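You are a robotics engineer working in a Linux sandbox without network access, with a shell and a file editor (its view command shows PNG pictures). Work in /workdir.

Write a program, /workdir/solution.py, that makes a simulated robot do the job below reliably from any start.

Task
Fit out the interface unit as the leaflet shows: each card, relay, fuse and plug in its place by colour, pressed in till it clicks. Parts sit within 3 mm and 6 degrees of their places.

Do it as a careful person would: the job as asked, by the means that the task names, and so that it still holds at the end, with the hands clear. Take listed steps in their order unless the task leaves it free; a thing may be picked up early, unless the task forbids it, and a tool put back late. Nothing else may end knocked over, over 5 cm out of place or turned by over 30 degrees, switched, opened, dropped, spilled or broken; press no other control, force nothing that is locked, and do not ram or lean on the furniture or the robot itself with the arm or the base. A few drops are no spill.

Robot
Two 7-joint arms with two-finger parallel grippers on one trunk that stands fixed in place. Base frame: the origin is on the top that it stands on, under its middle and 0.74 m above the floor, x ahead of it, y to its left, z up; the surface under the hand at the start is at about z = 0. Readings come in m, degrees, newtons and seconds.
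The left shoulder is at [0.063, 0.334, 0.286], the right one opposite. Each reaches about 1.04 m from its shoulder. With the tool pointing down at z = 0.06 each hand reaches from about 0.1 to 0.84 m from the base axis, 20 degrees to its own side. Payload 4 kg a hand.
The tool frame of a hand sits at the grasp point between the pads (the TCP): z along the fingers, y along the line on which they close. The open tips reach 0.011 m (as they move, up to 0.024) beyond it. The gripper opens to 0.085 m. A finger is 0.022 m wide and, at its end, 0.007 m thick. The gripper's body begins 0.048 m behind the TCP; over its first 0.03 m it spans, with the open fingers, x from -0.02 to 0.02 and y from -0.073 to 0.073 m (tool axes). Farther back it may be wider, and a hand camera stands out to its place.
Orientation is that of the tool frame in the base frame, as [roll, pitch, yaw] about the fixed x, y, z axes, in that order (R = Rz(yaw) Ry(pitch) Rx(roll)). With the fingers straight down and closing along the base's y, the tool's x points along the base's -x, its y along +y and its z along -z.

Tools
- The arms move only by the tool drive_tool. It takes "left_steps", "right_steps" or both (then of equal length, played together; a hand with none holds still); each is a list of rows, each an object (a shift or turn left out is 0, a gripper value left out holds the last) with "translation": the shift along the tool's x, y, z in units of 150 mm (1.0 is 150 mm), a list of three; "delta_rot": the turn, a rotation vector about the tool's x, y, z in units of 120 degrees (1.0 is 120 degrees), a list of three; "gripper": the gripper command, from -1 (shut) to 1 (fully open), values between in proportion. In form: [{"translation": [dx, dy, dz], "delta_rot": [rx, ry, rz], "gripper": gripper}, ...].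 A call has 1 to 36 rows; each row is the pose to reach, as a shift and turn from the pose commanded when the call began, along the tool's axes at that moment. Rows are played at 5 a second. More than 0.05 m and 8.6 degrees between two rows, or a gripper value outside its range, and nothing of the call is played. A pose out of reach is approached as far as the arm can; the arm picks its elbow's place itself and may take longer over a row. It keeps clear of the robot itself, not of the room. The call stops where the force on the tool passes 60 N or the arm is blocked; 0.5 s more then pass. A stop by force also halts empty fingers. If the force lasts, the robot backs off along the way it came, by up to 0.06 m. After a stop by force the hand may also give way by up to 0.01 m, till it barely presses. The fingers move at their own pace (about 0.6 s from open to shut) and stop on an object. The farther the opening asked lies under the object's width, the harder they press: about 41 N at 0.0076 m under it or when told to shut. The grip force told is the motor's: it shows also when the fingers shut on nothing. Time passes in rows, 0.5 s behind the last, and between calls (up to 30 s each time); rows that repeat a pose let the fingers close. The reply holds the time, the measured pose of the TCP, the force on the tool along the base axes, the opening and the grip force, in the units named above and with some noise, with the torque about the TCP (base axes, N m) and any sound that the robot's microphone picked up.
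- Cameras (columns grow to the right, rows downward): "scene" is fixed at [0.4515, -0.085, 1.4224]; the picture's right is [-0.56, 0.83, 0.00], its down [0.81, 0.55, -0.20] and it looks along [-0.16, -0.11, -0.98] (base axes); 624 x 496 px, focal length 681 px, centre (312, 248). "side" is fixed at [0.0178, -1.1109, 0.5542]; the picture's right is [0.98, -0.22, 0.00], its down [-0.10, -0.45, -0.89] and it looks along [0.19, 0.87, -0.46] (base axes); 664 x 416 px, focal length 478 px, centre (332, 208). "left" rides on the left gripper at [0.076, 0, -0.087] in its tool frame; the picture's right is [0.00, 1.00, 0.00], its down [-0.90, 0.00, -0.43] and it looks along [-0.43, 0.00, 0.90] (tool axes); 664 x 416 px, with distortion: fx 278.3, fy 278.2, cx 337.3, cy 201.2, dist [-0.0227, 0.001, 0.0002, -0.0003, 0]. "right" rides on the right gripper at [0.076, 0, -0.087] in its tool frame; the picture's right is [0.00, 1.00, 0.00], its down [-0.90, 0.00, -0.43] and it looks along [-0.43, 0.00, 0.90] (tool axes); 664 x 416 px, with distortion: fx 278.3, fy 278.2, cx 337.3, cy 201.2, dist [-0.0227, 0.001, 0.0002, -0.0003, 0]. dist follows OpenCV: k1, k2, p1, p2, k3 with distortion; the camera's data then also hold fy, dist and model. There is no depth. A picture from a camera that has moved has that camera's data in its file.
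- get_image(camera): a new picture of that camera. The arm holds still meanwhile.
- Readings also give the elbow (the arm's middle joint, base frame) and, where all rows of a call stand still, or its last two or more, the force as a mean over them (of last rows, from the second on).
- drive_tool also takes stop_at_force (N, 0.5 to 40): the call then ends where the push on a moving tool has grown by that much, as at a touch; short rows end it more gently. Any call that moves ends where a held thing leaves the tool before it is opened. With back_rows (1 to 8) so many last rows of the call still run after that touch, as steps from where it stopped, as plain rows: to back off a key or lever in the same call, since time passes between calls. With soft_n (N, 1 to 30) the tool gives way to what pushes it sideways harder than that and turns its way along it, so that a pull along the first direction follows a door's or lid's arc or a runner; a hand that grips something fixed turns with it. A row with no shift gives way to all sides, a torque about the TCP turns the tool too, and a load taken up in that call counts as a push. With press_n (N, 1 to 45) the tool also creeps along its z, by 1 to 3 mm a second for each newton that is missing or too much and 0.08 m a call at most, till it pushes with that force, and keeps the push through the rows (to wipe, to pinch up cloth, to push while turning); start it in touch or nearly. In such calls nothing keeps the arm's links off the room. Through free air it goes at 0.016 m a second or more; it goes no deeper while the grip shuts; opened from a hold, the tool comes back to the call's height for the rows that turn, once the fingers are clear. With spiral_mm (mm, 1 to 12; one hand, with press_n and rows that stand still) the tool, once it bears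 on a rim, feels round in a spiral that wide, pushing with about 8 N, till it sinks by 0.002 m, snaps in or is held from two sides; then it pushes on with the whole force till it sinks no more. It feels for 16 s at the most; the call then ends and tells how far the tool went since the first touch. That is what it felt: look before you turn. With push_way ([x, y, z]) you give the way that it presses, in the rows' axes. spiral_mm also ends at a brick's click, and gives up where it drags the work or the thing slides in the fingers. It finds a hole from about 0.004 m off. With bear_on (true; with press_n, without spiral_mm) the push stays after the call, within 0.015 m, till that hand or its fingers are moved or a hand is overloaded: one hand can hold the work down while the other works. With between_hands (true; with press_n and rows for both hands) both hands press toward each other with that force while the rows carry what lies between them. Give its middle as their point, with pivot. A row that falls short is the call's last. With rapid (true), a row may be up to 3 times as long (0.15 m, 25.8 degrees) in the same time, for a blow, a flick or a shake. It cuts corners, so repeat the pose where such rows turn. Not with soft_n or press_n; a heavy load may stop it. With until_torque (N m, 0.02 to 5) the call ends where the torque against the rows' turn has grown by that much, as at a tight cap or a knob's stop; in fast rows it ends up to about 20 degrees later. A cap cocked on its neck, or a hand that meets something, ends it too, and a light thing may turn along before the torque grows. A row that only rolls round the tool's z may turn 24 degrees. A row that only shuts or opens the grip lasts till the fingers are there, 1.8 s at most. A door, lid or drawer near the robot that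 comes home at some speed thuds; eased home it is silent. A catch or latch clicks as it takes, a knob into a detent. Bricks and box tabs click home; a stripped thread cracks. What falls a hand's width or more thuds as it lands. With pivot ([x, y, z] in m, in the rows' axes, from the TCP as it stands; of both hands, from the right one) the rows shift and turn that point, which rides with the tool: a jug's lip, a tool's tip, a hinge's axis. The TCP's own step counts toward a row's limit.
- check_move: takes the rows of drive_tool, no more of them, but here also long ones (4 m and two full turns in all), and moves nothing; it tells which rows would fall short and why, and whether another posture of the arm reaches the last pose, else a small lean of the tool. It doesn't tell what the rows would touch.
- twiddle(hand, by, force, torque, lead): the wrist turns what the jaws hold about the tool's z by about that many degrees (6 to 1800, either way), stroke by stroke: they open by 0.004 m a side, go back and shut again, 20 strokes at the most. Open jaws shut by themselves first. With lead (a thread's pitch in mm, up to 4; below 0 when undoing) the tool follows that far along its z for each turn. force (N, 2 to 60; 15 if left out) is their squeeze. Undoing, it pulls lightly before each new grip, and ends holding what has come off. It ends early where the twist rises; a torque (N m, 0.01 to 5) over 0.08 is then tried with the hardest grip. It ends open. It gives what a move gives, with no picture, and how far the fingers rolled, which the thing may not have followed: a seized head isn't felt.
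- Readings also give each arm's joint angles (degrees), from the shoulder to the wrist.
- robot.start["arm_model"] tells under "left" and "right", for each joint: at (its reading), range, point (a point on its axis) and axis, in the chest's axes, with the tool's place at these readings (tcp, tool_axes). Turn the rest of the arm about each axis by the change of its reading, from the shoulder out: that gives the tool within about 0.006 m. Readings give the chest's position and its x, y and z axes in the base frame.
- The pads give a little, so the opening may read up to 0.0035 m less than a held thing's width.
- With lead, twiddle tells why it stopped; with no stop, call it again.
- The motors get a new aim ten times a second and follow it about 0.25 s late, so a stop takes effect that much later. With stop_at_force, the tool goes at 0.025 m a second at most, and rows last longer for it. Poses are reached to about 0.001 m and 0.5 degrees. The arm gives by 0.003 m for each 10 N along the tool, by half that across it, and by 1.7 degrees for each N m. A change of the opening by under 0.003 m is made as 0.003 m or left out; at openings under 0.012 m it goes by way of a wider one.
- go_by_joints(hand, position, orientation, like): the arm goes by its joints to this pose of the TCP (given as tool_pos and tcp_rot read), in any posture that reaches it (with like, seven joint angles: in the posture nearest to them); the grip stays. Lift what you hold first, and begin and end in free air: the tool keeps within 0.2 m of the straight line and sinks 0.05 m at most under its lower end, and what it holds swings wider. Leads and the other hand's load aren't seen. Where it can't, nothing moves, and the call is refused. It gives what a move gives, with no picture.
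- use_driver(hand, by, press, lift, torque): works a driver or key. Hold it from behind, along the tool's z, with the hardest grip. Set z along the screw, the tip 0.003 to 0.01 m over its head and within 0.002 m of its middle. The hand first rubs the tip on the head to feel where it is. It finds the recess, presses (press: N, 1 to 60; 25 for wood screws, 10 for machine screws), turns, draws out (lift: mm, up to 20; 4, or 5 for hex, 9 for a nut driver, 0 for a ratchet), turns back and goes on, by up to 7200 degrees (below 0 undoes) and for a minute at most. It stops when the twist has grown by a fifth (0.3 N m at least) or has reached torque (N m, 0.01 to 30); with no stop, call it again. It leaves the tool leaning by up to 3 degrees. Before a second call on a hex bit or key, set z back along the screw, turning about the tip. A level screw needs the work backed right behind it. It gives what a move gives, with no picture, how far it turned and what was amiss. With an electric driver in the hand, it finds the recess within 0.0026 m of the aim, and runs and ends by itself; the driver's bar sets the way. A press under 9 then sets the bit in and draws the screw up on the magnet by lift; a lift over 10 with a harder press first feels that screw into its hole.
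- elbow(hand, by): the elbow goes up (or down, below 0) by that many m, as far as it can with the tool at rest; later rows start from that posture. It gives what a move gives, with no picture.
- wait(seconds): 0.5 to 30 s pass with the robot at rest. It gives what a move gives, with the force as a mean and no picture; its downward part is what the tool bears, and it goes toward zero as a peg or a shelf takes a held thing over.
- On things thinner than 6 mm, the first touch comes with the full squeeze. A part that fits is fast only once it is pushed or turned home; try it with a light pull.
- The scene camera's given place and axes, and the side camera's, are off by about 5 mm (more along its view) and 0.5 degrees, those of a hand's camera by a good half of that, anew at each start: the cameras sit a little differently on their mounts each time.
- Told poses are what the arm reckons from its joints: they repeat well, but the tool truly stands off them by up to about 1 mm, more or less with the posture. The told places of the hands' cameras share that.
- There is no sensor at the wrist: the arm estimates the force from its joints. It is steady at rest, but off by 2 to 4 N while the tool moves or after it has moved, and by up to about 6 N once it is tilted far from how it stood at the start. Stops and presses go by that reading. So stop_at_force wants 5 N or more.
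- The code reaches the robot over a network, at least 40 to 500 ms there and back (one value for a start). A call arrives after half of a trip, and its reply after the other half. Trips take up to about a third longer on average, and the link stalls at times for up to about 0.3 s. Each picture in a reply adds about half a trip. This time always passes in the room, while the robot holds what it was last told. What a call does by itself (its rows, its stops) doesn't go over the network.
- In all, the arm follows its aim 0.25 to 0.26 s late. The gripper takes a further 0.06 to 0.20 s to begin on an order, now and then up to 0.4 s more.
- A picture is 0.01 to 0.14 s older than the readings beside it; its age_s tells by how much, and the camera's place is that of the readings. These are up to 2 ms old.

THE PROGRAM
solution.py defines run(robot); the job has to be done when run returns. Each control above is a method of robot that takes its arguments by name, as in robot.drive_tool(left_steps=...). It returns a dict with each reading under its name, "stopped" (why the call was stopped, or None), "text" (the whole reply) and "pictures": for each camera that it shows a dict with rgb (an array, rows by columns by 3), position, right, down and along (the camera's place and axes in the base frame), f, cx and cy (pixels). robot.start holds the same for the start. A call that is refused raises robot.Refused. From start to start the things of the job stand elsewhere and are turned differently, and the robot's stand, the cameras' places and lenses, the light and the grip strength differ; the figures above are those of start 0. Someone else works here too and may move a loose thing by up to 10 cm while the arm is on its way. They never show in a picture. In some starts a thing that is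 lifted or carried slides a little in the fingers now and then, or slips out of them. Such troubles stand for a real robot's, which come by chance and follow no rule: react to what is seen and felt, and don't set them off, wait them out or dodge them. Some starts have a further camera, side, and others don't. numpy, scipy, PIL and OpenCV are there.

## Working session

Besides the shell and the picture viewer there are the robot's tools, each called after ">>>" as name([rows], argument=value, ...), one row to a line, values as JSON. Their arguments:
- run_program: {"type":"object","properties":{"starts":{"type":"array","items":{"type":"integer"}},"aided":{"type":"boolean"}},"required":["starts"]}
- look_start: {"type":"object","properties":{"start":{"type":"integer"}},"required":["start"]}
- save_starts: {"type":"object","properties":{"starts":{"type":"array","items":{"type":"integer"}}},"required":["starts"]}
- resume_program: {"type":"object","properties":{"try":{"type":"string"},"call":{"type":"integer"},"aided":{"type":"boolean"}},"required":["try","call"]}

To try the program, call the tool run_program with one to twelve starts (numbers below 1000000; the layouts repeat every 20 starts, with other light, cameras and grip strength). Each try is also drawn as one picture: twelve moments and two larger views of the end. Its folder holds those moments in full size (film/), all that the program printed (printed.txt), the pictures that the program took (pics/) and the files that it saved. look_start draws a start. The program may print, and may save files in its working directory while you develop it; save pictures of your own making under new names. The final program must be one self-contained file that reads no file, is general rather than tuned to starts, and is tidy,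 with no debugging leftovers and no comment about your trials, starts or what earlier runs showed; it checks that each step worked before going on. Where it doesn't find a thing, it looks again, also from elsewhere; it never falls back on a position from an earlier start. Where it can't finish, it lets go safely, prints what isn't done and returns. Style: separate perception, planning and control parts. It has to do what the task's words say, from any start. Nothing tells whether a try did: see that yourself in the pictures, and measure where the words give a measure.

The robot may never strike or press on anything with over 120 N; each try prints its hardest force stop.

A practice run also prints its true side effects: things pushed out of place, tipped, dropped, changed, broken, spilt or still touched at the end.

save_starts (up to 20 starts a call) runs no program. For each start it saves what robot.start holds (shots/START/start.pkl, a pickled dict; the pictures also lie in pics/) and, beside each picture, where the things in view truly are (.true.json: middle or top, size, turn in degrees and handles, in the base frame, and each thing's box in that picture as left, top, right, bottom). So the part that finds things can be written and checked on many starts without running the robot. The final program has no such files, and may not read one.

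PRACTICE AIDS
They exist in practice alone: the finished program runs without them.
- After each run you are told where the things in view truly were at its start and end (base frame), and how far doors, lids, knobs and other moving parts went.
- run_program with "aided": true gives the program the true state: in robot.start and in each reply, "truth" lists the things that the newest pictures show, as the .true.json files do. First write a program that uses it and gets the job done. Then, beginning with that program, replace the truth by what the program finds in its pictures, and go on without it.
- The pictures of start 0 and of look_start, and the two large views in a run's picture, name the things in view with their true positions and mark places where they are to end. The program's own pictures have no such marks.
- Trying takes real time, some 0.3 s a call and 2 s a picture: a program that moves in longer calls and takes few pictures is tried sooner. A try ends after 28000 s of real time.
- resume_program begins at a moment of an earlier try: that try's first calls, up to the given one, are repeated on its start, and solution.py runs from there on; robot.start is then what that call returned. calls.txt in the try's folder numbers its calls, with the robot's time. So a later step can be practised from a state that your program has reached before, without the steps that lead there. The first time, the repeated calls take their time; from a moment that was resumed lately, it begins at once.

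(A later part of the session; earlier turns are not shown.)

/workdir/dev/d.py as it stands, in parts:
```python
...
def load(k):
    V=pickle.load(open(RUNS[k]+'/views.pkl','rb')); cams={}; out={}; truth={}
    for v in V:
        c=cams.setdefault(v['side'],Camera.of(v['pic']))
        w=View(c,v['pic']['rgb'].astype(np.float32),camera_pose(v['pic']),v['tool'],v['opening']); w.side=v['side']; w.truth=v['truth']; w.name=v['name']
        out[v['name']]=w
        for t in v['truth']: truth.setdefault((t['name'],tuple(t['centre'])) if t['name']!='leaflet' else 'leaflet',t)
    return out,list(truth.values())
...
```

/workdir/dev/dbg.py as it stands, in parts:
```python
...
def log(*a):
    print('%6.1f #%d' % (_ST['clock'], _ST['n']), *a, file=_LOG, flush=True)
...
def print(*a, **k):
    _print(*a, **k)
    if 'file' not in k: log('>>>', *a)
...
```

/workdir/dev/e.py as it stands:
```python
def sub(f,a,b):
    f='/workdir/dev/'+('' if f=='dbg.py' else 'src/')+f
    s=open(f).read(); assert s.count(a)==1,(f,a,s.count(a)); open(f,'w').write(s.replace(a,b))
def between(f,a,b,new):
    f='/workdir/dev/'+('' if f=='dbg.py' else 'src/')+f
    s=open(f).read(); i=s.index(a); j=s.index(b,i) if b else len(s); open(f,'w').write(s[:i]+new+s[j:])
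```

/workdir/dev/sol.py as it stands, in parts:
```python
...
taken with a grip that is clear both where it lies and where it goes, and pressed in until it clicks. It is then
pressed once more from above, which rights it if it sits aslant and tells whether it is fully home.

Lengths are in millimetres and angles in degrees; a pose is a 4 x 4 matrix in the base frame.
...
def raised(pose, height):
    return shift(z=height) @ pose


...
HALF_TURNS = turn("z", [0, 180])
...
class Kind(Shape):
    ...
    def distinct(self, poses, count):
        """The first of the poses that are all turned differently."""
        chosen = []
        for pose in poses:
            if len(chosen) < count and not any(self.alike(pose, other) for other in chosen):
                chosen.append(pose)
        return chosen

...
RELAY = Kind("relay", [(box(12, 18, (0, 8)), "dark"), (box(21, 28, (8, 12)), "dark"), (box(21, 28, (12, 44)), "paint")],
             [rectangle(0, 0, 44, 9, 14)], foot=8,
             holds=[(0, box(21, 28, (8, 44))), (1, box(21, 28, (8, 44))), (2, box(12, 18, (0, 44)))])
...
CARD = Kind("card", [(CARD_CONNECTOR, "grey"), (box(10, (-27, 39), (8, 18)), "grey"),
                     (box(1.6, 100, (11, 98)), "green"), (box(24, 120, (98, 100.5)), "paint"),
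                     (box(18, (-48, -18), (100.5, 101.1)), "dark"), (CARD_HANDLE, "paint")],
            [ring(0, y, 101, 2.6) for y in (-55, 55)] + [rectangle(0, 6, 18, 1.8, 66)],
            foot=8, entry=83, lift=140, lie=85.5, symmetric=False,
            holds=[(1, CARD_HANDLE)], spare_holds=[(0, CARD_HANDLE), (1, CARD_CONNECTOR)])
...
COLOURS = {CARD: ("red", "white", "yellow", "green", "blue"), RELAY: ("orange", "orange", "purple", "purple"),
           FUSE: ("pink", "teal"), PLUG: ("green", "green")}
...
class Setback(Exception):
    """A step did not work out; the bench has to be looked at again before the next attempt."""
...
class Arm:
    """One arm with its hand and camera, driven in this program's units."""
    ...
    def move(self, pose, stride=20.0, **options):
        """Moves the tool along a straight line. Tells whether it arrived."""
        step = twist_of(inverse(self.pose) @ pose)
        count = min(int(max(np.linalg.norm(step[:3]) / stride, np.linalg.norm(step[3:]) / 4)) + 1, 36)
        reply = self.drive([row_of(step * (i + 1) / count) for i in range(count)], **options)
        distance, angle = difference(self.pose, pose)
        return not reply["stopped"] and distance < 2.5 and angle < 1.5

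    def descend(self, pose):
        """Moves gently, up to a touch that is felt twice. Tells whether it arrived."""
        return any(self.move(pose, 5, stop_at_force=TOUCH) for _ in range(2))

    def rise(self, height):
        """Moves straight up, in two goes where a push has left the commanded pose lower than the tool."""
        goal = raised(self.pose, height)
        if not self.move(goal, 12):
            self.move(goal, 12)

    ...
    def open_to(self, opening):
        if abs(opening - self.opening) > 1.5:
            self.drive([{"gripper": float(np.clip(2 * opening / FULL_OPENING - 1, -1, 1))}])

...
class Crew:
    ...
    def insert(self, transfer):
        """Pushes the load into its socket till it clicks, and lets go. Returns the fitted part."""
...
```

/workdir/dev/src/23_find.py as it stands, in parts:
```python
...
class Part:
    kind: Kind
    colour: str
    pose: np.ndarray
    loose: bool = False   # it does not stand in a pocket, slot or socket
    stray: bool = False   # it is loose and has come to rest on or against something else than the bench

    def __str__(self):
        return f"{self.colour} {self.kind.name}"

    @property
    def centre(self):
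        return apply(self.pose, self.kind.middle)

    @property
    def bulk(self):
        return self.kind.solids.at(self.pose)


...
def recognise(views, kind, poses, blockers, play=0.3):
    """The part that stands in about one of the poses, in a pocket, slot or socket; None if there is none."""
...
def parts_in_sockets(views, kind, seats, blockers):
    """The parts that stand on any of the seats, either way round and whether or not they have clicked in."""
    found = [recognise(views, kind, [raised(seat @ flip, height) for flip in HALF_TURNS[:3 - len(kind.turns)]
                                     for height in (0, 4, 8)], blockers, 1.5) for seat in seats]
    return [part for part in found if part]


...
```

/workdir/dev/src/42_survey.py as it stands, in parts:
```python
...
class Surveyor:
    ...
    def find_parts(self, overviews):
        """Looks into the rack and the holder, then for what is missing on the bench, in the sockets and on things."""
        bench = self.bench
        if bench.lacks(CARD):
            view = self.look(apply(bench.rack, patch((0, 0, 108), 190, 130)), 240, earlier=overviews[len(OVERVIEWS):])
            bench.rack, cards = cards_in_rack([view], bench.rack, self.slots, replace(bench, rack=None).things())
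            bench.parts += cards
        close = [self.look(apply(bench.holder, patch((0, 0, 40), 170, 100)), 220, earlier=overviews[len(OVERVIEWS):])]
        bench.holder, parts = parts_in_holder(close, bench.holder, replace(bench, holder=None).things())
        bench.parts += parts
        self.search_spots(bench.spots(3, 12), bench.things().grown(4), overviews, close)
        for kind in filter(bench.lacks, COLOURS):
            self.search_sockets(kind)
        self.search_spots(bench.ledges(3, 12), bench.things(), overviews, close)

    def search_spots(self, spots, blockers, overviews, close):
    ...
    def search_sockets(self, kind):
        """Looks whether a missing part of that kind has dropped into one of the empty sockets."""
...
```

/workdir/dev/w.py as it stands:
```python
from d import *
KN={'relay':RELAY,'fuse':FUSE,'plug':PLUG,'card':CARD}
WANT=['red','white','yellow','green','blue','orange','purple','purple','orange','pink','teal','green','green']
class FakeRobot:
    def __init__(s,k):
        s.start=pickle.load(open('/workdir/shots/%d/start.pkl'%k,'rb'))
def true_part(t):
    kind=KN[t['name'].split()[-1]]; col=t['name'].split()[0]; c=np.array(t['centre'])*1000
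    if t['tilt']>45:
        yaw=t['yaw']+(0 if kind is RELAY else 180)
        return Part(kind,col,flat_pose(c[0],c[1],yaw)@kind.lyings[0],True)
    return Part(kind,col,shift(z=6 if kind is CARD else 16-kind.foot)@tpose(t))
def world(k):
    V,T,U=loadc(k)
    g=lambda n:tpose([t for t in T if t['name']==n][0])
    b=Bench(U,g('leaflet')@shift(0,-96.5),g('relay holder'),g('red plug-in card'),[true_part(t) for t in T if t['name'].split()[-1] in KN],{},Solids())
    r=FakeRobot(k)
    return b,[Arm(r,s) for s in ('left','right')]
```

```bash
cd /workdir && python3 - <<'E'
import sys; sys.path.insert(0,'/workdir/dev')
from e import *
sub('23_find.py','''    found = [recognise(views, kind, [raised(seat @ flip, height) for flip in HALF_TURNS[:3 - len(kind.turns)]
                                     for height in (0, 4, 8)], blockers, 1.5) for seat in seats]
    return [part for part in found if part]
''','''    stances = np.array(kind.distinct(HALF_TURNS, 2))
    stances = np.concatenate([raised(stances, height) for height in (0, 4, 8)])
    found = [recognise(views, kind, seat @ stances, blockers, 1.5) for seat in seats]
    return [replace(part, stray=True) for part in found if part]
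''')
sub('23_find.py','''    stray: bool = False   # it is loose and has come to rest on or against something else than the bench
''','''    stray: bool = False   # it has come to rest on, in or against something by chance
''')
sub('42_survey.py','''        for kind in filter(bench.lacks, COLOURS):
            self.search_sockets(kind)
''','''        for kind in filter(bench.lacks, COLOURS):
            with suppress(NoView):
                self.search_sockets(kind)
''')
sub('00_head.py','''pressed once more from above, which rights it if it sits aslant and tells whether it is fully home.
''','''pressed from above, which rights it if it sits aslant and tells whether it is fully home. At the end all parts are
pressed and looked at again, in case the work on one has nudged another.
''')
E
cat > dev/inject2.py <<'E'


# ---- let parts go in or just above their sockets, at random (development only)
_push_in = Arm.push_in
_D2 = {'n': 0, 'rng': None, 'done': set()}
def _push_dropping(self, goal):
    D = _D2
    if D['rng'] is None: D['rng'] = np.random.default_rng(int(self.camera.focal[0] * 1e4))
    rng = D['rng']; part = self.load.part; key = tuple(np.round(goal[:2, 3] / 20))
    if key not in D['done'] and D['n'] < 5 and rng.random() < (0.6 if part.colour == 'white' else 0.3):
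        D['n'] += 1; D['done'].add(key)
        h = rng.uniform(-3, 8) if part.kind is not CARD else rng.uniform(-2, 40)
        self.move(raised(goal, part.kind.entry + 18))
        self.descend(raised(goal, part.kind.foot + h))
        log('INJECT', part, 'h %.1f' % h, goal[:3, 3])
        self.open_to(self.opening + 8)
        self.load = None
        self.rise(50)
        raise Setback(f"the {part} has slipped out of the fingers")
    return _push_in(self, goal)
Arm.push_in = _push_dropping
E
python3 dev/build.py dev/dbg.py dev/inject2.py && awk 'length>120' dev/sol.py | head; python3 -m pyflakes dev/sol.py 2>&1 | head; python3 -c "
import sys; sys.path.insert(0,'dev'); import sol
print(len(sol.CARD.distinct(sol.HALF_TURNS,2)), len(sol.RELAY.distinct(sol.HALF_TURNS,2)))"
```

```text
2257 lines
python3.13: No module named pyflakes
2 1
```

>>> run_program(starts=[265,266,267,268,269,270])

```text
start 265: the program ran to its end; ended at 3231 s after 1263 calls; force stops 0; side effects: none; picture: runs/053_start265/film.png
truly, at the start (base frame, m): red plug-in card middle [0.431, 0.428, 0.067], turned -87.0 degrees; white plug-in card middle [0.435, 0.349, 0.067], turned -87.0 degrees; yellow plug-in card middle [0.426, 0.508, 0.067], turned -87.0 degrees; green plug-in card middle [0.433, 0.388, 0.067], turned -87.0 degrees; blue plug-in card middle [0.428, 0.468, 0.067], turned -87.0 degrees; orange relay middle [0.407, -0.206, 0.011], turned -165.0 degrees; purple relay middle [0.237, -0.102, 0.03], turned -76.0 degrees; purple relay middle [0.395, -0.114, 0.011], turned -97.0 degrees; orange relay middle [0.368, -0.318, 0.011], turned -75.0 degrees; pink fuse middle [0.208, -0.252, 0.022], turned -76.0 degrees; teal fuse middle [0.186,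 -0.162, 0.022], turned -76.0 degrees; green terminal plug middle [0.175, -0.118, 0.022], turned -76.0 degrees; green terminal plug middle [0.197, -0.207, 0.022], turned -76.0 degrees; leaflet middle [0.574, -0.095, 0.133], turned -89.0 degrees; relay holder middle [0.223, -0.177, 0.008], turned -76.0 degrees; card holder middle [0.431, 0.43, 0.02], turned -87.0 degrees
truly, at the end (base frame, m): red plug-in card middle [0.32, 0.261, 0.077], turned -90.0 degrees; white plug-in card middle [0.32, 0.235, 0.077], turned -90.0 degrees; yellow plug-in card middle [0.32, 0.21, 0.077], turned -90.0 degrees; green plug-in card middle [0.32, 0.184, 0.077], turned -90.0 degrees; blue plug-in card middle [0.32, 0.159, 0.077], turned -90.0 degrees; orange relay middle [0.354, 0.098, 0.047], turned 91.0 degrees; purple relay middle [0.354, 0.058, 0.047], turned -91.0 degrees; purple relay middle [0.354, 0.018, 0.047], turned -90.0 degrees; orange relay middle [0.354, -0.022, 0.047], turned -90.0 degrees; pink fuse middle [0.28, 0.098, 0.033], turned 90.0 degrees; teal fuse middle [0.28, 0.058, 0.033], turned -89.0 degrees; green terminal plug middle [0.28, 0.018, 0.032], turned -90.0 degrees; green terminal plug middle [0.28, -0.022, 0.032], turned -90.0 degrees
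Setback: the white card has slipped out of the fingers.
Setback: the yellow card has slipped out of the fingers.
Setback: the orange relay has slipped out of the fingers.
Setback: the purple relay has slipped out of the fingers.
Setback: the fingers did not close properly on the orange relay.
Setback: the pink fuse has slipped out of the fingers.
Setback: the teal fuse has slipped out of the fingers.
Setback: the teal fuse does not click into its socket.
Setback: the teal fuse does not click into its socket.
Setback: the teal fuse does not click into its socket.
Setback: the teal fuse does not show in the fingers as it should.
Setback: the teal fuse does not click into its socket.
Setback: the teal fuse does not show in the fingers as it should.
Done: every part has clicked in and shows in its place.

start 266: the program ran to its end; ended at 2560 s after 1044 calls; force stops 0; side effects: none; picture: runs/053_start266/film.png
truly, at the start (base frame, m): red plug-in card middle [0.334, 0.45, 0.067], turned -109.0 degrees; white plug-in card middle [0.307, 0.374, 0.067], turned -109.0 degrees; yellow plug-in card middle [0.36, 0.525, 0.067], turned -109.0 degrees; green plug-in card middle [0.32, 0.412, 0.067], turned -109.0 degrees; blue plug-in card middle [0.347, 0.488, 0.067], turned -109.0 degrees; orange relay middle [0.447, -0.215, 0.011], turned -42.0 degrees; purple relay middle [0.144, -0.084, 0.03], turned -58.0 degrees; purple relay middle [0.33, -0.073, 0.011], turned -58.0 degrees; orange relay middle [0.339, -0.273, 0.011], turned -24.0 degrees; pink fuse middle [0.163, -0.235, 0.022], turned -58.0 degrees; teal fuse middle [0.114, -0.157, 0.022], turned -58.0 degrees; green terminal plug middle [0.09, -0.118, 0.022], turned -58.0 degrees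; green terminal plug middle [0.138, -0.196, 0.022], turned -58.0 degrees; leaflet middle [0.543, 0.079, 0.133], turned -95.0 degrees; card holder middle [0.334, 0.451, 0.02], turned -109.0 degrees; relay holder middle [0.153, -0.159, 0.008], turned -58.0 degrees
truly, at the end (base frame, m): red plug-in card middle [0.27, 0.311, 0.077], turned -90.0 degrees; white plug-in card middle [0.27, 0.285, 0.077], turned -90.0 degrees; yellow plug-in card middle [0.27, 0.26, 0.077], turned -90.0 degrees; green plug-in card middle [0.27, 0.234, 0.077], turned -90.0 degrees; blue plug-in card middle [0.27, 0.209, 0.077], turned -90.0 degrees; orange relay middle [0.304, 0.028, 0.047], turned -90.0 degrees; purple relay middle [0.304, 0.068, 0.047], turned 90.0 degrees; purple relay middle [0.304, 0.108, 0.047], turned -90.0 degrees; orange relay middle [0.304, 0.148, 0.047], turned -91.0 degrees; pink fuse middle [0.228, 0.148, 0.038], turned -91.0 degrees; teal fuse middle [0.23, 0.108, 0.033], turned -90.0 degrees; green terminal plug middle [0.23, 0.068, 0.032], turned -90.0 degrees; green terminal plug middle [0.23, 0.028, 0.032], turned -90.0 degrees
Setback: the yellow card has slipped out of the fingers.
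Setback: the blue card has slipped out of the fingers.
Setback: the purple relay has slipped out of the fingers.
Setback: the pink fuse has slipped out of the fingers.
Setback: the pink fuse is not where it was.
Setback: the fingers did not close properly on the pink fuse.
Setback: the pink fuse is not where it was.
Setback: the pink fuse is not where it was.
Setback: the fingers did not close properly on the pink fuse.
Setback: the pink fuse is not where it was.
Setback: the green plug has slipped out of the fingers.
Setback: the pink fuse is not where it was.
Setback: the pink fuse is not where it was.
Setback: the pink fuse is not where it was.
Setback: the fingers did not close properly on the pink fuse.
Setback: the pink fuse is not where it was.
Not done: the pink fuse for place 10 is not fitted.

start 267: the program ran to its end; ended at 7237 s after 2739 calls; force stops 0; side effects: none; picture: runs/053_start267/film.png
truly, at the start (base frame, m): red plug-in card middle [0.204, 0.124, 0.067], turned -115.0 degrees; white plug-in card middle [0.17, 0.051, 0.067], turned -115.0 degrees; yellow plug-in card middle [0.238, 0.196, 0.067], turned -115.0 degrees; green plug-in card middle [0.187, 0.088, 0.067], turned -115.0 degrees; blue plug-in card middle [0.221, 0.16, 0.067], turned -115.0 degrees; orange relay middle [0.285, -0.496, 0.03], turned -120.0 degrees; purple relay middle [0.416, -0.4, 0.011], turned -85.0 degrees; purple relay middle [0.308, -0.456, 0.03], turned -120.0 degrees; orange relay middle [0.438, -0.568, 0.011], turned 42.0 degrees; pink fuse middle [0.201, -0.624, 0.005], turned -67.0 degrees; teal fuse middle [0.252, -0.425, 0.022], turned -120.0 degrees; green terminal plug middle [0.275, -0.385, 0.022], turned -120.0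 degrees; green terminal plug middle [0.23, -0.465, 0.022], turned -120.0 degrees; leaflet middle [0.592, -0.322, 0.133], turned -93.0 degrees; relay holder middle [0.269, -0.461, 0.008], turned -120.0 degrees; card holder middle [0.204, 0.125, 0.02], turned -115.0 degrees
truly, at the end (base frame, m): red plug-in card middle [0.32, -0.039, 0.077], turned -90.0 degrees; white plug-in card middle [0.32, -0.065, 0.077], turned -90.0 degrees; yellow plug-in card middle [0.32, -0.09, 0.077], turned -90.0 degrees; green plug-in card middle [0.32, -0.115, 0.077], turned -90.0 degrees; blue plug-in card middle [0.32, -0.141, 0.077], turned -90.0 degrees; orange relay middle [0.354, -0.202, 0.047], turned -90.0 degrees; purple relay middle [0.354, -0.242, 0.047], turned -90.0 degrees; purple relay middle [0.354, -0.282, 0.047], turned 90.0 degrees; orange relay middle [0.354, -0.322, 0.047], turned -90.0 degrees; pink fuse middle [0.28, -0.202, 0.033], turned -90.0 degrees; teal fuse middle [0.28, -0.242, 0.033], turned -89.0 degrees; green terminal plug middle [0.28, -0.322, 0.032], turned -90.0 degrees; green terminal plug middle [0.28, -0.282, 0.032], turned -90.0 degrees
Setback: the white card has slipped out of the fingers.
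Setback: no white card can be found.
Setback: no white card can be found.
Setback: no white card can be found.
Setback: no white card can be found.
Setback: the green card has slipped out of the fingers.
Setback: the purple relay has slipped out of the fingers.
Setback: the purple relay has slipped out of the fingers.
Setback: the green plug has slipped out of the fingers.
Setback: the white card has slipped out of the fingers.
Done: every part has clicked in and shows in its place.

start 268: the program ran to its end; ended at 7741 s after 2667 calls; force stops 0; side effects: none; picture: runs/053_start268/film.png
truly, at the start (base frame, m): red plug-in card middle [0.206, 0.153, 0.067], turned -117.0 degrees; white plug-in card middle [0.169, 0.082, 0.067], turned -117.0 degrees; yellow plug-in card middle [0.243, 0.224, 0.067], turned -117.0 degrees; green plug-in card middle [0.187, 0.117, 0.067], turned -117.0 degrees; blue plug-in card middle [0.224, 0.188, 0.067], turned -117.0 degrees; orange relay middle [0.357, -0.508, 0.03], turned -90.0 degrees; purple relay middle [0.357, -0.416, 0.03], turned -90.0 degrees; purple relay middle [0.357, -0.462, 0.03], turned -90.0 degrees; orange relay middle [0.336, -0.648, 0.011], turned -70.0 degrees; pink fuse middle [0.217, -0.551, 0.005], turned -45.0 degrees; teal fuse middle [0.122, -0.381, 0.005], turned 95.0 degrees; green terminal plug middle [0.217, -0.426, 0.008], turned -134.0 degrees; green terminal plug middle [0.293, -0.508, 0.022], turned -90.0 degrees; leaflet middle [0.536, -0.432, 0.133], turned -82.0 degrees; relay holder middle [0.325, -0.485, 0.008], turned -90.0 degrees
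truly, at the end (base frame, m): red plug-in card middle [0.32, -0.039, 0.077], turned -90.0 degrees; white plug-in card middle [0.32, -0.065, 0.077], turned -90.0 degrees; yellow plug-in card middle [0.32, -0.09, 0.077], turned -90.0 degrees; green plug-in card middle [0.32, -0.115, 0.077], turned -90.0 degrees; blue plug-in card middle [0.32, -0.141, 0.077], turned -90.0 degrees; orange relay middle [0.354, -0.202, 0.047], turned 90.0 degrees; purple relay middle [0.354, -0.242, 0.047], turned -90.0 degrees; purple relay middle [0.354, -0.282, 0.047], turned -90.0 degrees; orange relay middle [0.354, -0.322, 0.047], turned -90.0 degrees; pink fuse middle [0.28, -0.202, 0.033], turned 90.0 degrees; teal fuse middle [0.28, -0.242, 0.033], turned -90.0 degrees; green terminal plug middle [0.28, -0.282, 0.032], turned -90.0 degrees; green terminal plug middle [0.28, -0.322, 0.032], turned -90.0 degrees
Setback: the yellow card has slipped out of the fingers.
Setback: the orange relay has slipped out of the fingers.
Setback: no orange relay can be reached.
Setback: no orange relay can be reached.
Setback: no orange relay can be reached.
Setback: no orange relay can be reached.
Setback: the purple relay has slipped out of the fingers.
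Setback: no orange relay can be reached.
Setback: no orange relay can be reached.
Setback: no orange relay can be reached.
Setback: no orange relay can be reached.
Setback: the pink fuse is not where it was.
Setback: the pink fuse is not where it was.
Setback: the pink fuse has slipped out of the fingers.
Setback: the pink fuse does not show in the fingers as it should.
Setback: the pink fuse has given way in the fingers.
Setback: the pink fuse has slipped out of the fingers.
Setback: the pink fuse does not show in the fingers as it should.
Setback: the pink fuse does not click into its socket.
Setback: the green plug has slipped out of the fingers.
Setback: no orange relay can be reached.
Setback: no orange relay can be reached.
Setback: no orange relay can be reached.
Setback: no orange relay can be reached.
Setback: the pink fuse is not where it was.
Setback: the pink fuse has slipped out of the fingers.
Setback: the pink fuse has slipped out of the fingers.
Setback: the orange relay has slipped out of the fingers.
Done: every part has clicked in and shows in its place.

start 269: the program ran to its end; ended at 3785 s after 1408 calls; force stops 0; side effects: none; picture: runs/053_start269/film.png
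truly, at the start (base frame, m): red plug-in card middle [0.34, 0.414, 0.067], turned -67.0 degrees; white plug-in card middle [0.371, 0.341, 0.067], turned -67.0 degrees; yellow plug-in card middle [0.308, 0.488, 0.067], turned -67.0 degrees; green plug-in card middle [0.355, 0.377, 0.067], turned -67.0 degrees; blue plug-in card middle [0.324, 0.451, 0.067], turned -67.0 degrees; orange relay middle [0.434, -0.267, 0.011], turned 126.0 degrees; purple relay middle [0.332, -0.121, 0.03], turned -90.0 degrees; purple relay middle [0.406, -0.194, 0.011], turned -107.0 degrees; orange relay middle [0.378, -0.337, 0.011], turned -33.0 degrees; pink fuse middle [0.27, -0.325, 0.005], turned 143.0 degrees; teal fuse middle [0.268, -0.167, 0.022], turned -90.0 degrees; green terminal plug middle [0.111, -0.012, 0.008], turned -13.0 degrees; green terminal plug middle [0.268, -0.213, 0.022], turned -90.0 degrees; leaflet middle [0.58, -0.039, 0.133], turned -92.0 degrees; card holder middle [0.339, 0.416, 0.02], turned -67.0 degrees; relay holder middle [0.3, -0.19, 0.008], turned -90.0 degrees
truly, at the end (base frame, m): red plug-in card middle [0.32, 0.261, 0.077], turned -90.0 degrees; white plug-in card middle [0.32, 0.235, 0.077], turned -90.0 degrees; yellow plug-in card middle [0.32, 0.21, 0.077], turned -90.0 degrees; green plug-in card middle [0.32, 0.185, 0.077], turned -90.0 degrees; blue plug-in card middle [0.32, 0.159, 0.077], turned -90.0 degrees; orange relay middle [0.354, 0.098, 0.047], turned -90.0 degrees; purple relay middle [0.354, 0.018, 0.047], turned 90.0 degrees; purple relay middle [0.354, 0.058, 0.047], turned -90.0 degrees; orange relay middle [0.354, -0.022, 0.047], turned -90.0 degrees; pink fuse middle [0.296, 0.074, 0.027], turned 88.0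 degrees; teal fuse middle [0.28, 0.058, 0.033], turned -89.0 degrees; green terminal plug middle [0.28, -0.022, 0.032], turned -90.0 degrees; green terminal plug middle [0.28, 0.018, 0.032], turned -90.0 degrees
Setback: the yellow card has slipped out of the fingers.
Setback: the blue card has slipped out of the fingers.
Setback: the purple relay has slipped out of the fingers.
Setback: the pink fuse has slipped out of the fingers.
Setback: no pink fuse can be reached.
Setback: no pink fuse can be reached.
Setback: no pink fuse can be reached.
Setback: no pink fuse can be reached.
Setback: the green plug has slipped out of the fingers.
Setback: the green plug has given way in the fingers.
Setback: the green plug does not click into its socket.
Setback: the green plug does not click into its socket.
Setback: the green plug is not where it was.
Setback: no pink fuse can be reached.
Setback: no pink fuse can be reached.
Setback: no pink fuse can be reached.
Setback: no pink fuse can be reached.
Not done: the pink fuse for place 10 is not fitted.

start 270: the program ran to its end; ended at 5826 s after 2316 calls; force stops 0; side effects: none; picture: runs/053_start270/film.png
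truly, at the start (base frame, m): red plug-in card middle [0.227, 0.461, 0.067], turned -67.0 degrees; white plug-in card middle [0.258, 0.387, 0.067], turned -67.0 degrees; yellow plug-in card middle [0.196, 0.535, 0.067], turned -67.0 degrees; green plug-in card middle [0.243, 0.424, 0.067], turned -67.0 degrees; blue plug-in card middle [0.212, 0.498, 0.067], turned -67.0 degrees; orange relay middle [0.441, -0.154, 0.011], turned 87.0 degrees; purple relay middle [0.332, -0.121, 0.03], turned -90.0 degrees; purple relay middle [0.332, -0.167, 0.03], turned -90.0 degrees; orange relay middle [0.45, -0.262, 0.011], turned -118.0 degrees; pink fuse middle [0.108, -0.248, 0.005], turned 39.0 degrees; teal fuse middle [0.109, -0.123, 0.005], turned -116.0 degrees; green terminal plug middle [0.098, -0.034, 0.008], turned -42.0 degrees; green terminal plug middle [0.268, -0.213, 0.022], turned -90.0 degrees; leaflet middle [0.59, 0.043, 0.133], turned -90.0 degrees; relay holder middle [0.3, -0.19, 0.008], turned -90.0 degrees; card holder middle [0.227, 0.462, 0.02], turned -67.0 degrees
truly, at the end (base frame, m): red plug-in card middle [0.32, 0.261, 0.077], turned -90.0 degrees; white plug-in card middle [0.32, 0.235, 0.077], turned -90.0 degrees; yellow plug-in card middle [0.32, 0.21, 0.077], turned -90.0 degrees; green plug-in card middle [0.32, 0.184, 0.077], turned -90.0 degrees; blue plug-in card middle [0.32, 0.159, 0.077], turned -90.0 degrees; orange relay middle [0.354, -0.022, 0.047], turned 90.0 degrees; purple relay middle [0.354, 0.058, 0.047], turned -90.0 degrees; purple relay middle [0.354, 0.018, 0.047], turned -89.0 degrees; orange relay middle [0.354, 0.098, 0.047], turned -89.0 degrees; pink fuse middle [0.28, 0.098, 0.033], turned 90.0 degrees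; teal fuse middle [0.28, 0.058, 0.033], turned -89.0 degrees; green terminal plug middle [0.28, -0.022, 0.032], turned -90.0 degrees; green terminal plug middle [0.28, 0.018, 0.032], turned -90.0 degrees
Setback: the yellow card has slipped out of the fingers.
Setback: the orange relay has slipped out of the fingers.
Setback: no orange relay can be reached.
Setback: no orange relay can be reached.
Setback: no orange relay can be reached.
Setback: no orange relay can be reached.
Setback: the purple relay has slipped out of the fingers.
Setback: no orange relay can be reached.
Setback: no orange relay can be reached.
Setback: no orange relay can be reached.
Setback: no orange relay can be reached.
Setback: the pink fuse cannot be turned to suit its socket.
Setback: the pink fuse does not show in the fingers as it should.
Setback: the pink fuse does not show in the fingers as it should.
Setback: the pink fuse has slipped out of the fingers.
Setback: the pink fuse does not show in the fingers as it should.
Setback: the pink fuse does not click into its socket.
Setback: the green plug has slipped out of the fingers.
Done: every part has clicked in and shows in its place.
```

```bash
cd /workdir && ls runs | tail -8 && grep -n -A60 "INJECT pink" runs/053_start266/log.txt | cut -c1-190 | head -110
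```

```text
052_start263
052_start264
053_start265
053_start266
053_start267
053_start268
053_start269
053_start270
195:1132.0 #515 INJECT pink fuse h 7.4 [230.  147.3  57.9]
196-1134.6 #517 >>> Setback: the pink fuse has slipped out of the fingers.
197-1168.8 #529 locate (array([447.2,  86.8]), np.float64(-94.7))
198-1168.8 #529 locate (array([333. , 450.4]), np.float64(-108.7))
199-1168.8 #529 locate (array([ 152.8, -160.7]), np.float64(-57.7))
200-1186.2 #532 holder -58 ['green plug', 'teal fuse', 'green plug']
201-1186.2 #532 spots ('pink',) 5
202-1195.8 #536 SURVEYED missing []
203-1195.8 #536 == socket 9 pink fuse STRAY left  cost 2.3 grip 2.1 w 30 tilt 30/30 cam-0.5 [229.4 146.7] cpu 219
204-1205.7 #539 refit pink fuse sup 0.19 agr 0.85 seen 0.83 moved [-0.7 -1.1  0.   0.   0.   0.6] truth None
205-1205.7 #539 >>> Setback: the pink fuse is not where it was.
206-1241.3 #551 locate (array([447.3,  86.6]), np.float64(-94.7))
207-1241.3 #551 locate (array([333.3, 450.3]), np.float64(-108.8))
208-1241.3 #551 locate (array([ 152.9, -160.9]), np.float64(-57.7))
209-1259.1 #554 holder -58 ['green plug', 'teal fuse', 'green plug']
210-1259.1 #554 spots ('pink',) 5
211-1269.5 #558 SURVEYED missing []
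212-1269.5 #558 == socket 9 pink fuse STRAY left  cost 2.4 grip 1.8 w 30 tilt 21/20 cam+0.3 [229.4 146.7] cpu 244
213-1286.8 #562 refit pink fuse sup 0.56 agr 0.93 seen 1.00 moved [ 0.2 -2.9  0.   0.  -0.  -2.3] truth None
214-1295.0 #568 >>> Setback: the fingers did not close properly on the pink fuse.
215-1339.0 #586 locate (array([449. ,  87.6]), np.float64(-94.3))
216-1339.0 #586 locate (array([333.1, 452.6]), np.float64(-108.8))
217-1339.0 #586 locate (array([ 152. , -158.9]), np.float64(-58.0))
218-1358.3 #590 holder -58 ['green plug', 'teal fuse', 'green plug']
219-1358.3 #590 spots ('pink',) 5
220-1367.8 #595 SURVEYED missing []
221-1367.8 #595 == socket 9 pink fuse STRAY right  cost 1.8 grip 1.6 w 30 tilt 10/10 cam+0.2 [229.4 146.7] cpu 269
222-1388.8 #601 refit pink fuse sup 0.27 agr 0.88 seen 0.88 moved [-0.6 -2.5 -0.   0.  -0.  -2. ] truth None
223-1388.8 #601 >>> Setback: the pink fuse is not where it was.
224-1424.5 #612 locate (array([446.5,  87. ]), np.float64(-94.7))
225-1424.5 #612 locate (array([332.9, 450.5]), np.float64(-108.8))
226-1424.5 #612 locate (array([ 152.6, -160.7]), np.float64(-57.7))
227-1443.2 #615 holder -58 ['green plug', 'teal fuse', 'green plug']
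228-1443.2 #615 spots ('pink',) 5
229-1452.7 #619 SURVEYED missing []
230-1452.7 #619 == socket 9 pink fuse STRAY right  cost 1.9 grip 1.7 w 30 tilt 15/15 cam-0.3 [229.4 146.7] cpu 295
231-1476.3 #624 refit pink fuse sup 0.24 agr 0.64 seen 0.86 moved [ 4.8  0.8  0.  -0.   0.   0.2] truth None
232-1476.3 #624 >>> Setback: the pink fuse is not where it was.
233-1513.5 #638 locate (array([446.5,  87. ]), np.float64(-95.0))
234-1513.5 #638 locate (array([332.6, 451.6]), np.float64(-109.1))
235-1513.5 #638 locate (array([ 152.8, -161. ]), np.float64(-57.8))
236-1537.5 #643 holder -58 ['green plug', 'teal fuse', 'green plug']
237-1537.5 #643 spots ('pink',) 5
238-1547.3 #648 SURVEYED missing []
239-1547.3 #648 == socket 9 pink fuse STRAY left  cost 2.9 grip 2.3 w 30 tilt 35/35 cam+0.6 [229.4 146.7] cpu 322
240-1569.8 #651 refit pink fuse sup 0.68 agr 1.00 seen 1.00 moved [-0.7 -4.1  0.   0.  -0.  -0.2] truth None
241-1577.5 #657 >>> Setback: the fingers did not close properly on the pink fuse.
242-1620.5 #674 locate (array([448.8,  87.6]), np.float64(-94.3))
243-1620.5 #674 locate (array([334.4, 451.9]), np.float64(-108.8))
244-1620.5 #674 locate (array([ 151.8, -159. ]), np.float64(-58.0))
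245-1641.0 #678 holder -58 ['green plug', 'teal fuse', 'green plug']
246-1641.0 #678 spots ('pink',) 5
247-1650.7 #683 SURVEYED missing []
248-1650.7 #683 == socket 9 pink fuse STRAY left  cost 2.9 grip 2.7 w 30 tilt 45/45 cam-0.7 [229.4 146.7] cpu 348
249-1665.5 #686 refit pink fuse sup 0.13 agr 0.79 seen 0.84 moved [ 0.2 -3.6 -0.   0.   0.  -0.6] truth None
250-1665.5 #686 >>> Setback: the pink fuse is not where it was.
251-1700.6 #698 locate (array([446.9,  86.8]), np.float64(-94.7))
252-1700.6 #698 locate (array([333. , 450.5]), np.float64(-108.8))
253-1700.6 #698 locate (array([ 153. , -160.8]), np.float64(-57.8))
254-1718.2 #701 holder -58 ['green plug', 'teal fuse', 'green plug']
255-1718.2 #701 spots ('pink',) 5
```

```bash
cd /workdir && cat dev/k.py; cat dev/track.py; cat dev/res.py
```

```text
from w import *
def keep(run):
    K=pickle.load(open(glob.glob('/workdir/runs/%s*'%run)[0]+'/keep.pkl','rb'))
    for k in K:
        k['V']=[View(Camera(**v['cam']),v['image'].astype(np.float32),v['told'],v['tool'],v['opening']) for v in k['views']]
        if 'kind' in k: k['K']=KN[k['kind']]
    return K
if __name__=='__main__':
    K=keep(sys.argv[1]); ims=[]
    for k in K:
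        if k['n'] in list(map(int,sys.argv[2:])) and k.get('pose') is not None:
            v=k['V'][-1]; sc=2 if k['K'] is CARD else 5 if k['tag']!='held' else 3
            it=[(k['K'],k['pose'])]
            if k['tag']=='held': it.append((k['K'],v.tool@inverse(k['grip']),(0,0,255)))
            a=draw(v,it,sc,400); 
            uv=(v.pixels(apply(k['pose'],k['K'].middle))+.5)*sc
            raw=draw(v,[],sc); x0=int(np.clip(uv[0]-200,0,raw.shape[1]-400)); y0=int(np.clip(uv[1]-200,0,raw.shape[0]-400))
            ims+=[label(raw[y0:y0+400,x0:x0+400].copy(),'%s %d'%(k['tag'],k['n'])),a]
    save('/workdir/view/k.png',ims,4)
from w import *
import json,os
from PIL import Image
def views(run):
    d=glob.glob('/workdir/runs/%s*'%run)[0]
    calls=[l.split() for l in open(d+'/calls.txt') if 'get_image' in l]
    pics=sorted((f for f in os.listdir(d+'/pics') if f.endswith('.png') and not f.startswith('000')),key=lambda f:int(f.split('_')[0]))
    out=[]
    for c,f in zip(calls,pics):
        p=json.load(open(d+'/pics/'+f[:-4]+'.json')); p['rgb']=np.array(Image.open(d+'/pics/'+f).convert('RGB'))
        told=camera_pose(p); out.append((int(c[0]),float(c[1]),View(Camera.of(p),p['rgb'].astype(np.float32),told,told@inverse(CAMERA_MOUNT),85.0)))
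    return out
if __name__=='__main__':
    run=sys.argv[1]; c=np.array(sys.argv[2:5],float); t0=float(sys.argv[5]); ims=[]
    for n,t,v in views(run):
        dist=np.linalg.norm(v.eye-c)
        if t>t0 and v.camera.frames(v.pixels(c),20) and dist<480:
            sc=dist/60; uv=(v.pixels(c)+.5)*sc; raw=cv2.resize(v.image.astype(np.uint8),None,fx=sc,fy=sc,interpolation=cv2.INTER_CUBIC)
            x0=int(np.clip(uv[0]-200,0,raw.shape[1]-400)); y0=int(np.clip(uv[1]-200,0,raw.shape[0]-400))
            ims.append(label(raw[y0:y0+400,x0:x0+400].copy(),'#%d %.0fs'%(n,t)))
    print(len(ims)); save('/workdir/view/k.png',ims[-12:] if len(sys.argv)<7 else ims[:12],4)
# ---- resume shim (development only): RES = (run, bench call number, colour of the lost card/part, sockets to fill)
def _resumed_run(robot):
    import glob, json
    run_, n, lost, numbers = RES
    d = glob.glob('/workdir/runs/%s*' % run_)[0]
    K = _pk.load(open(d + '/keep.pkl', 'rb'))
    st = _pk.load(open('/workdir/shots/%d/start.pkl' % (int(d.split('start')[-1]) % 20), 'rb'))
    start = dict(st); start.update({k: v for k, v in robot.start.items() if k not in ('pictures',)})
    class R:
        def __getattr__(s, n): return getattr(robot, n)
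    r = R(); r.start = start
    job = Job(r); KN = {k.name: k for k in COLOURS}
    k = [k for k in K if k['tag'] == 'bench' and k['n'] == n][-1]
    b = job.bench; b.unit, b.leaflet, b.holder, b.rack = k['unit'], k['leaflet'], k['holder'], k['rack']
    b.parts = [Part(KN[a], c, p, l, s) for a, c, p, l, s in k['parts'] if c + ' ' + a != lost]
    b.fitted = {i: Part(KN[a], c, p) for i, (a, c, p) in k['fitted'].items()}; b.unexplored = Solids()
    for arm in job.crew.arms:
        f = json.load(open(sorted(glob.glob(d + '/pics/*_%s.json' % arm.side))[-1]))['f']
        arm.camera = Camera(**[v['cam'] for k in K for v in k['views'] if abs(v['cam']['focal'][0] - f) < 1e-6][-1]); arm.unit = b.unit
    job.colours = 'red white yellow green blue orange purple purple orange pink teal green green'.split()
    job.surveyor.up_to_date = True; job.surveyor.distrust()
    for number in numbers: job.persist(job.fill, number)
    print(job.report())
_run = _resumed_run
```

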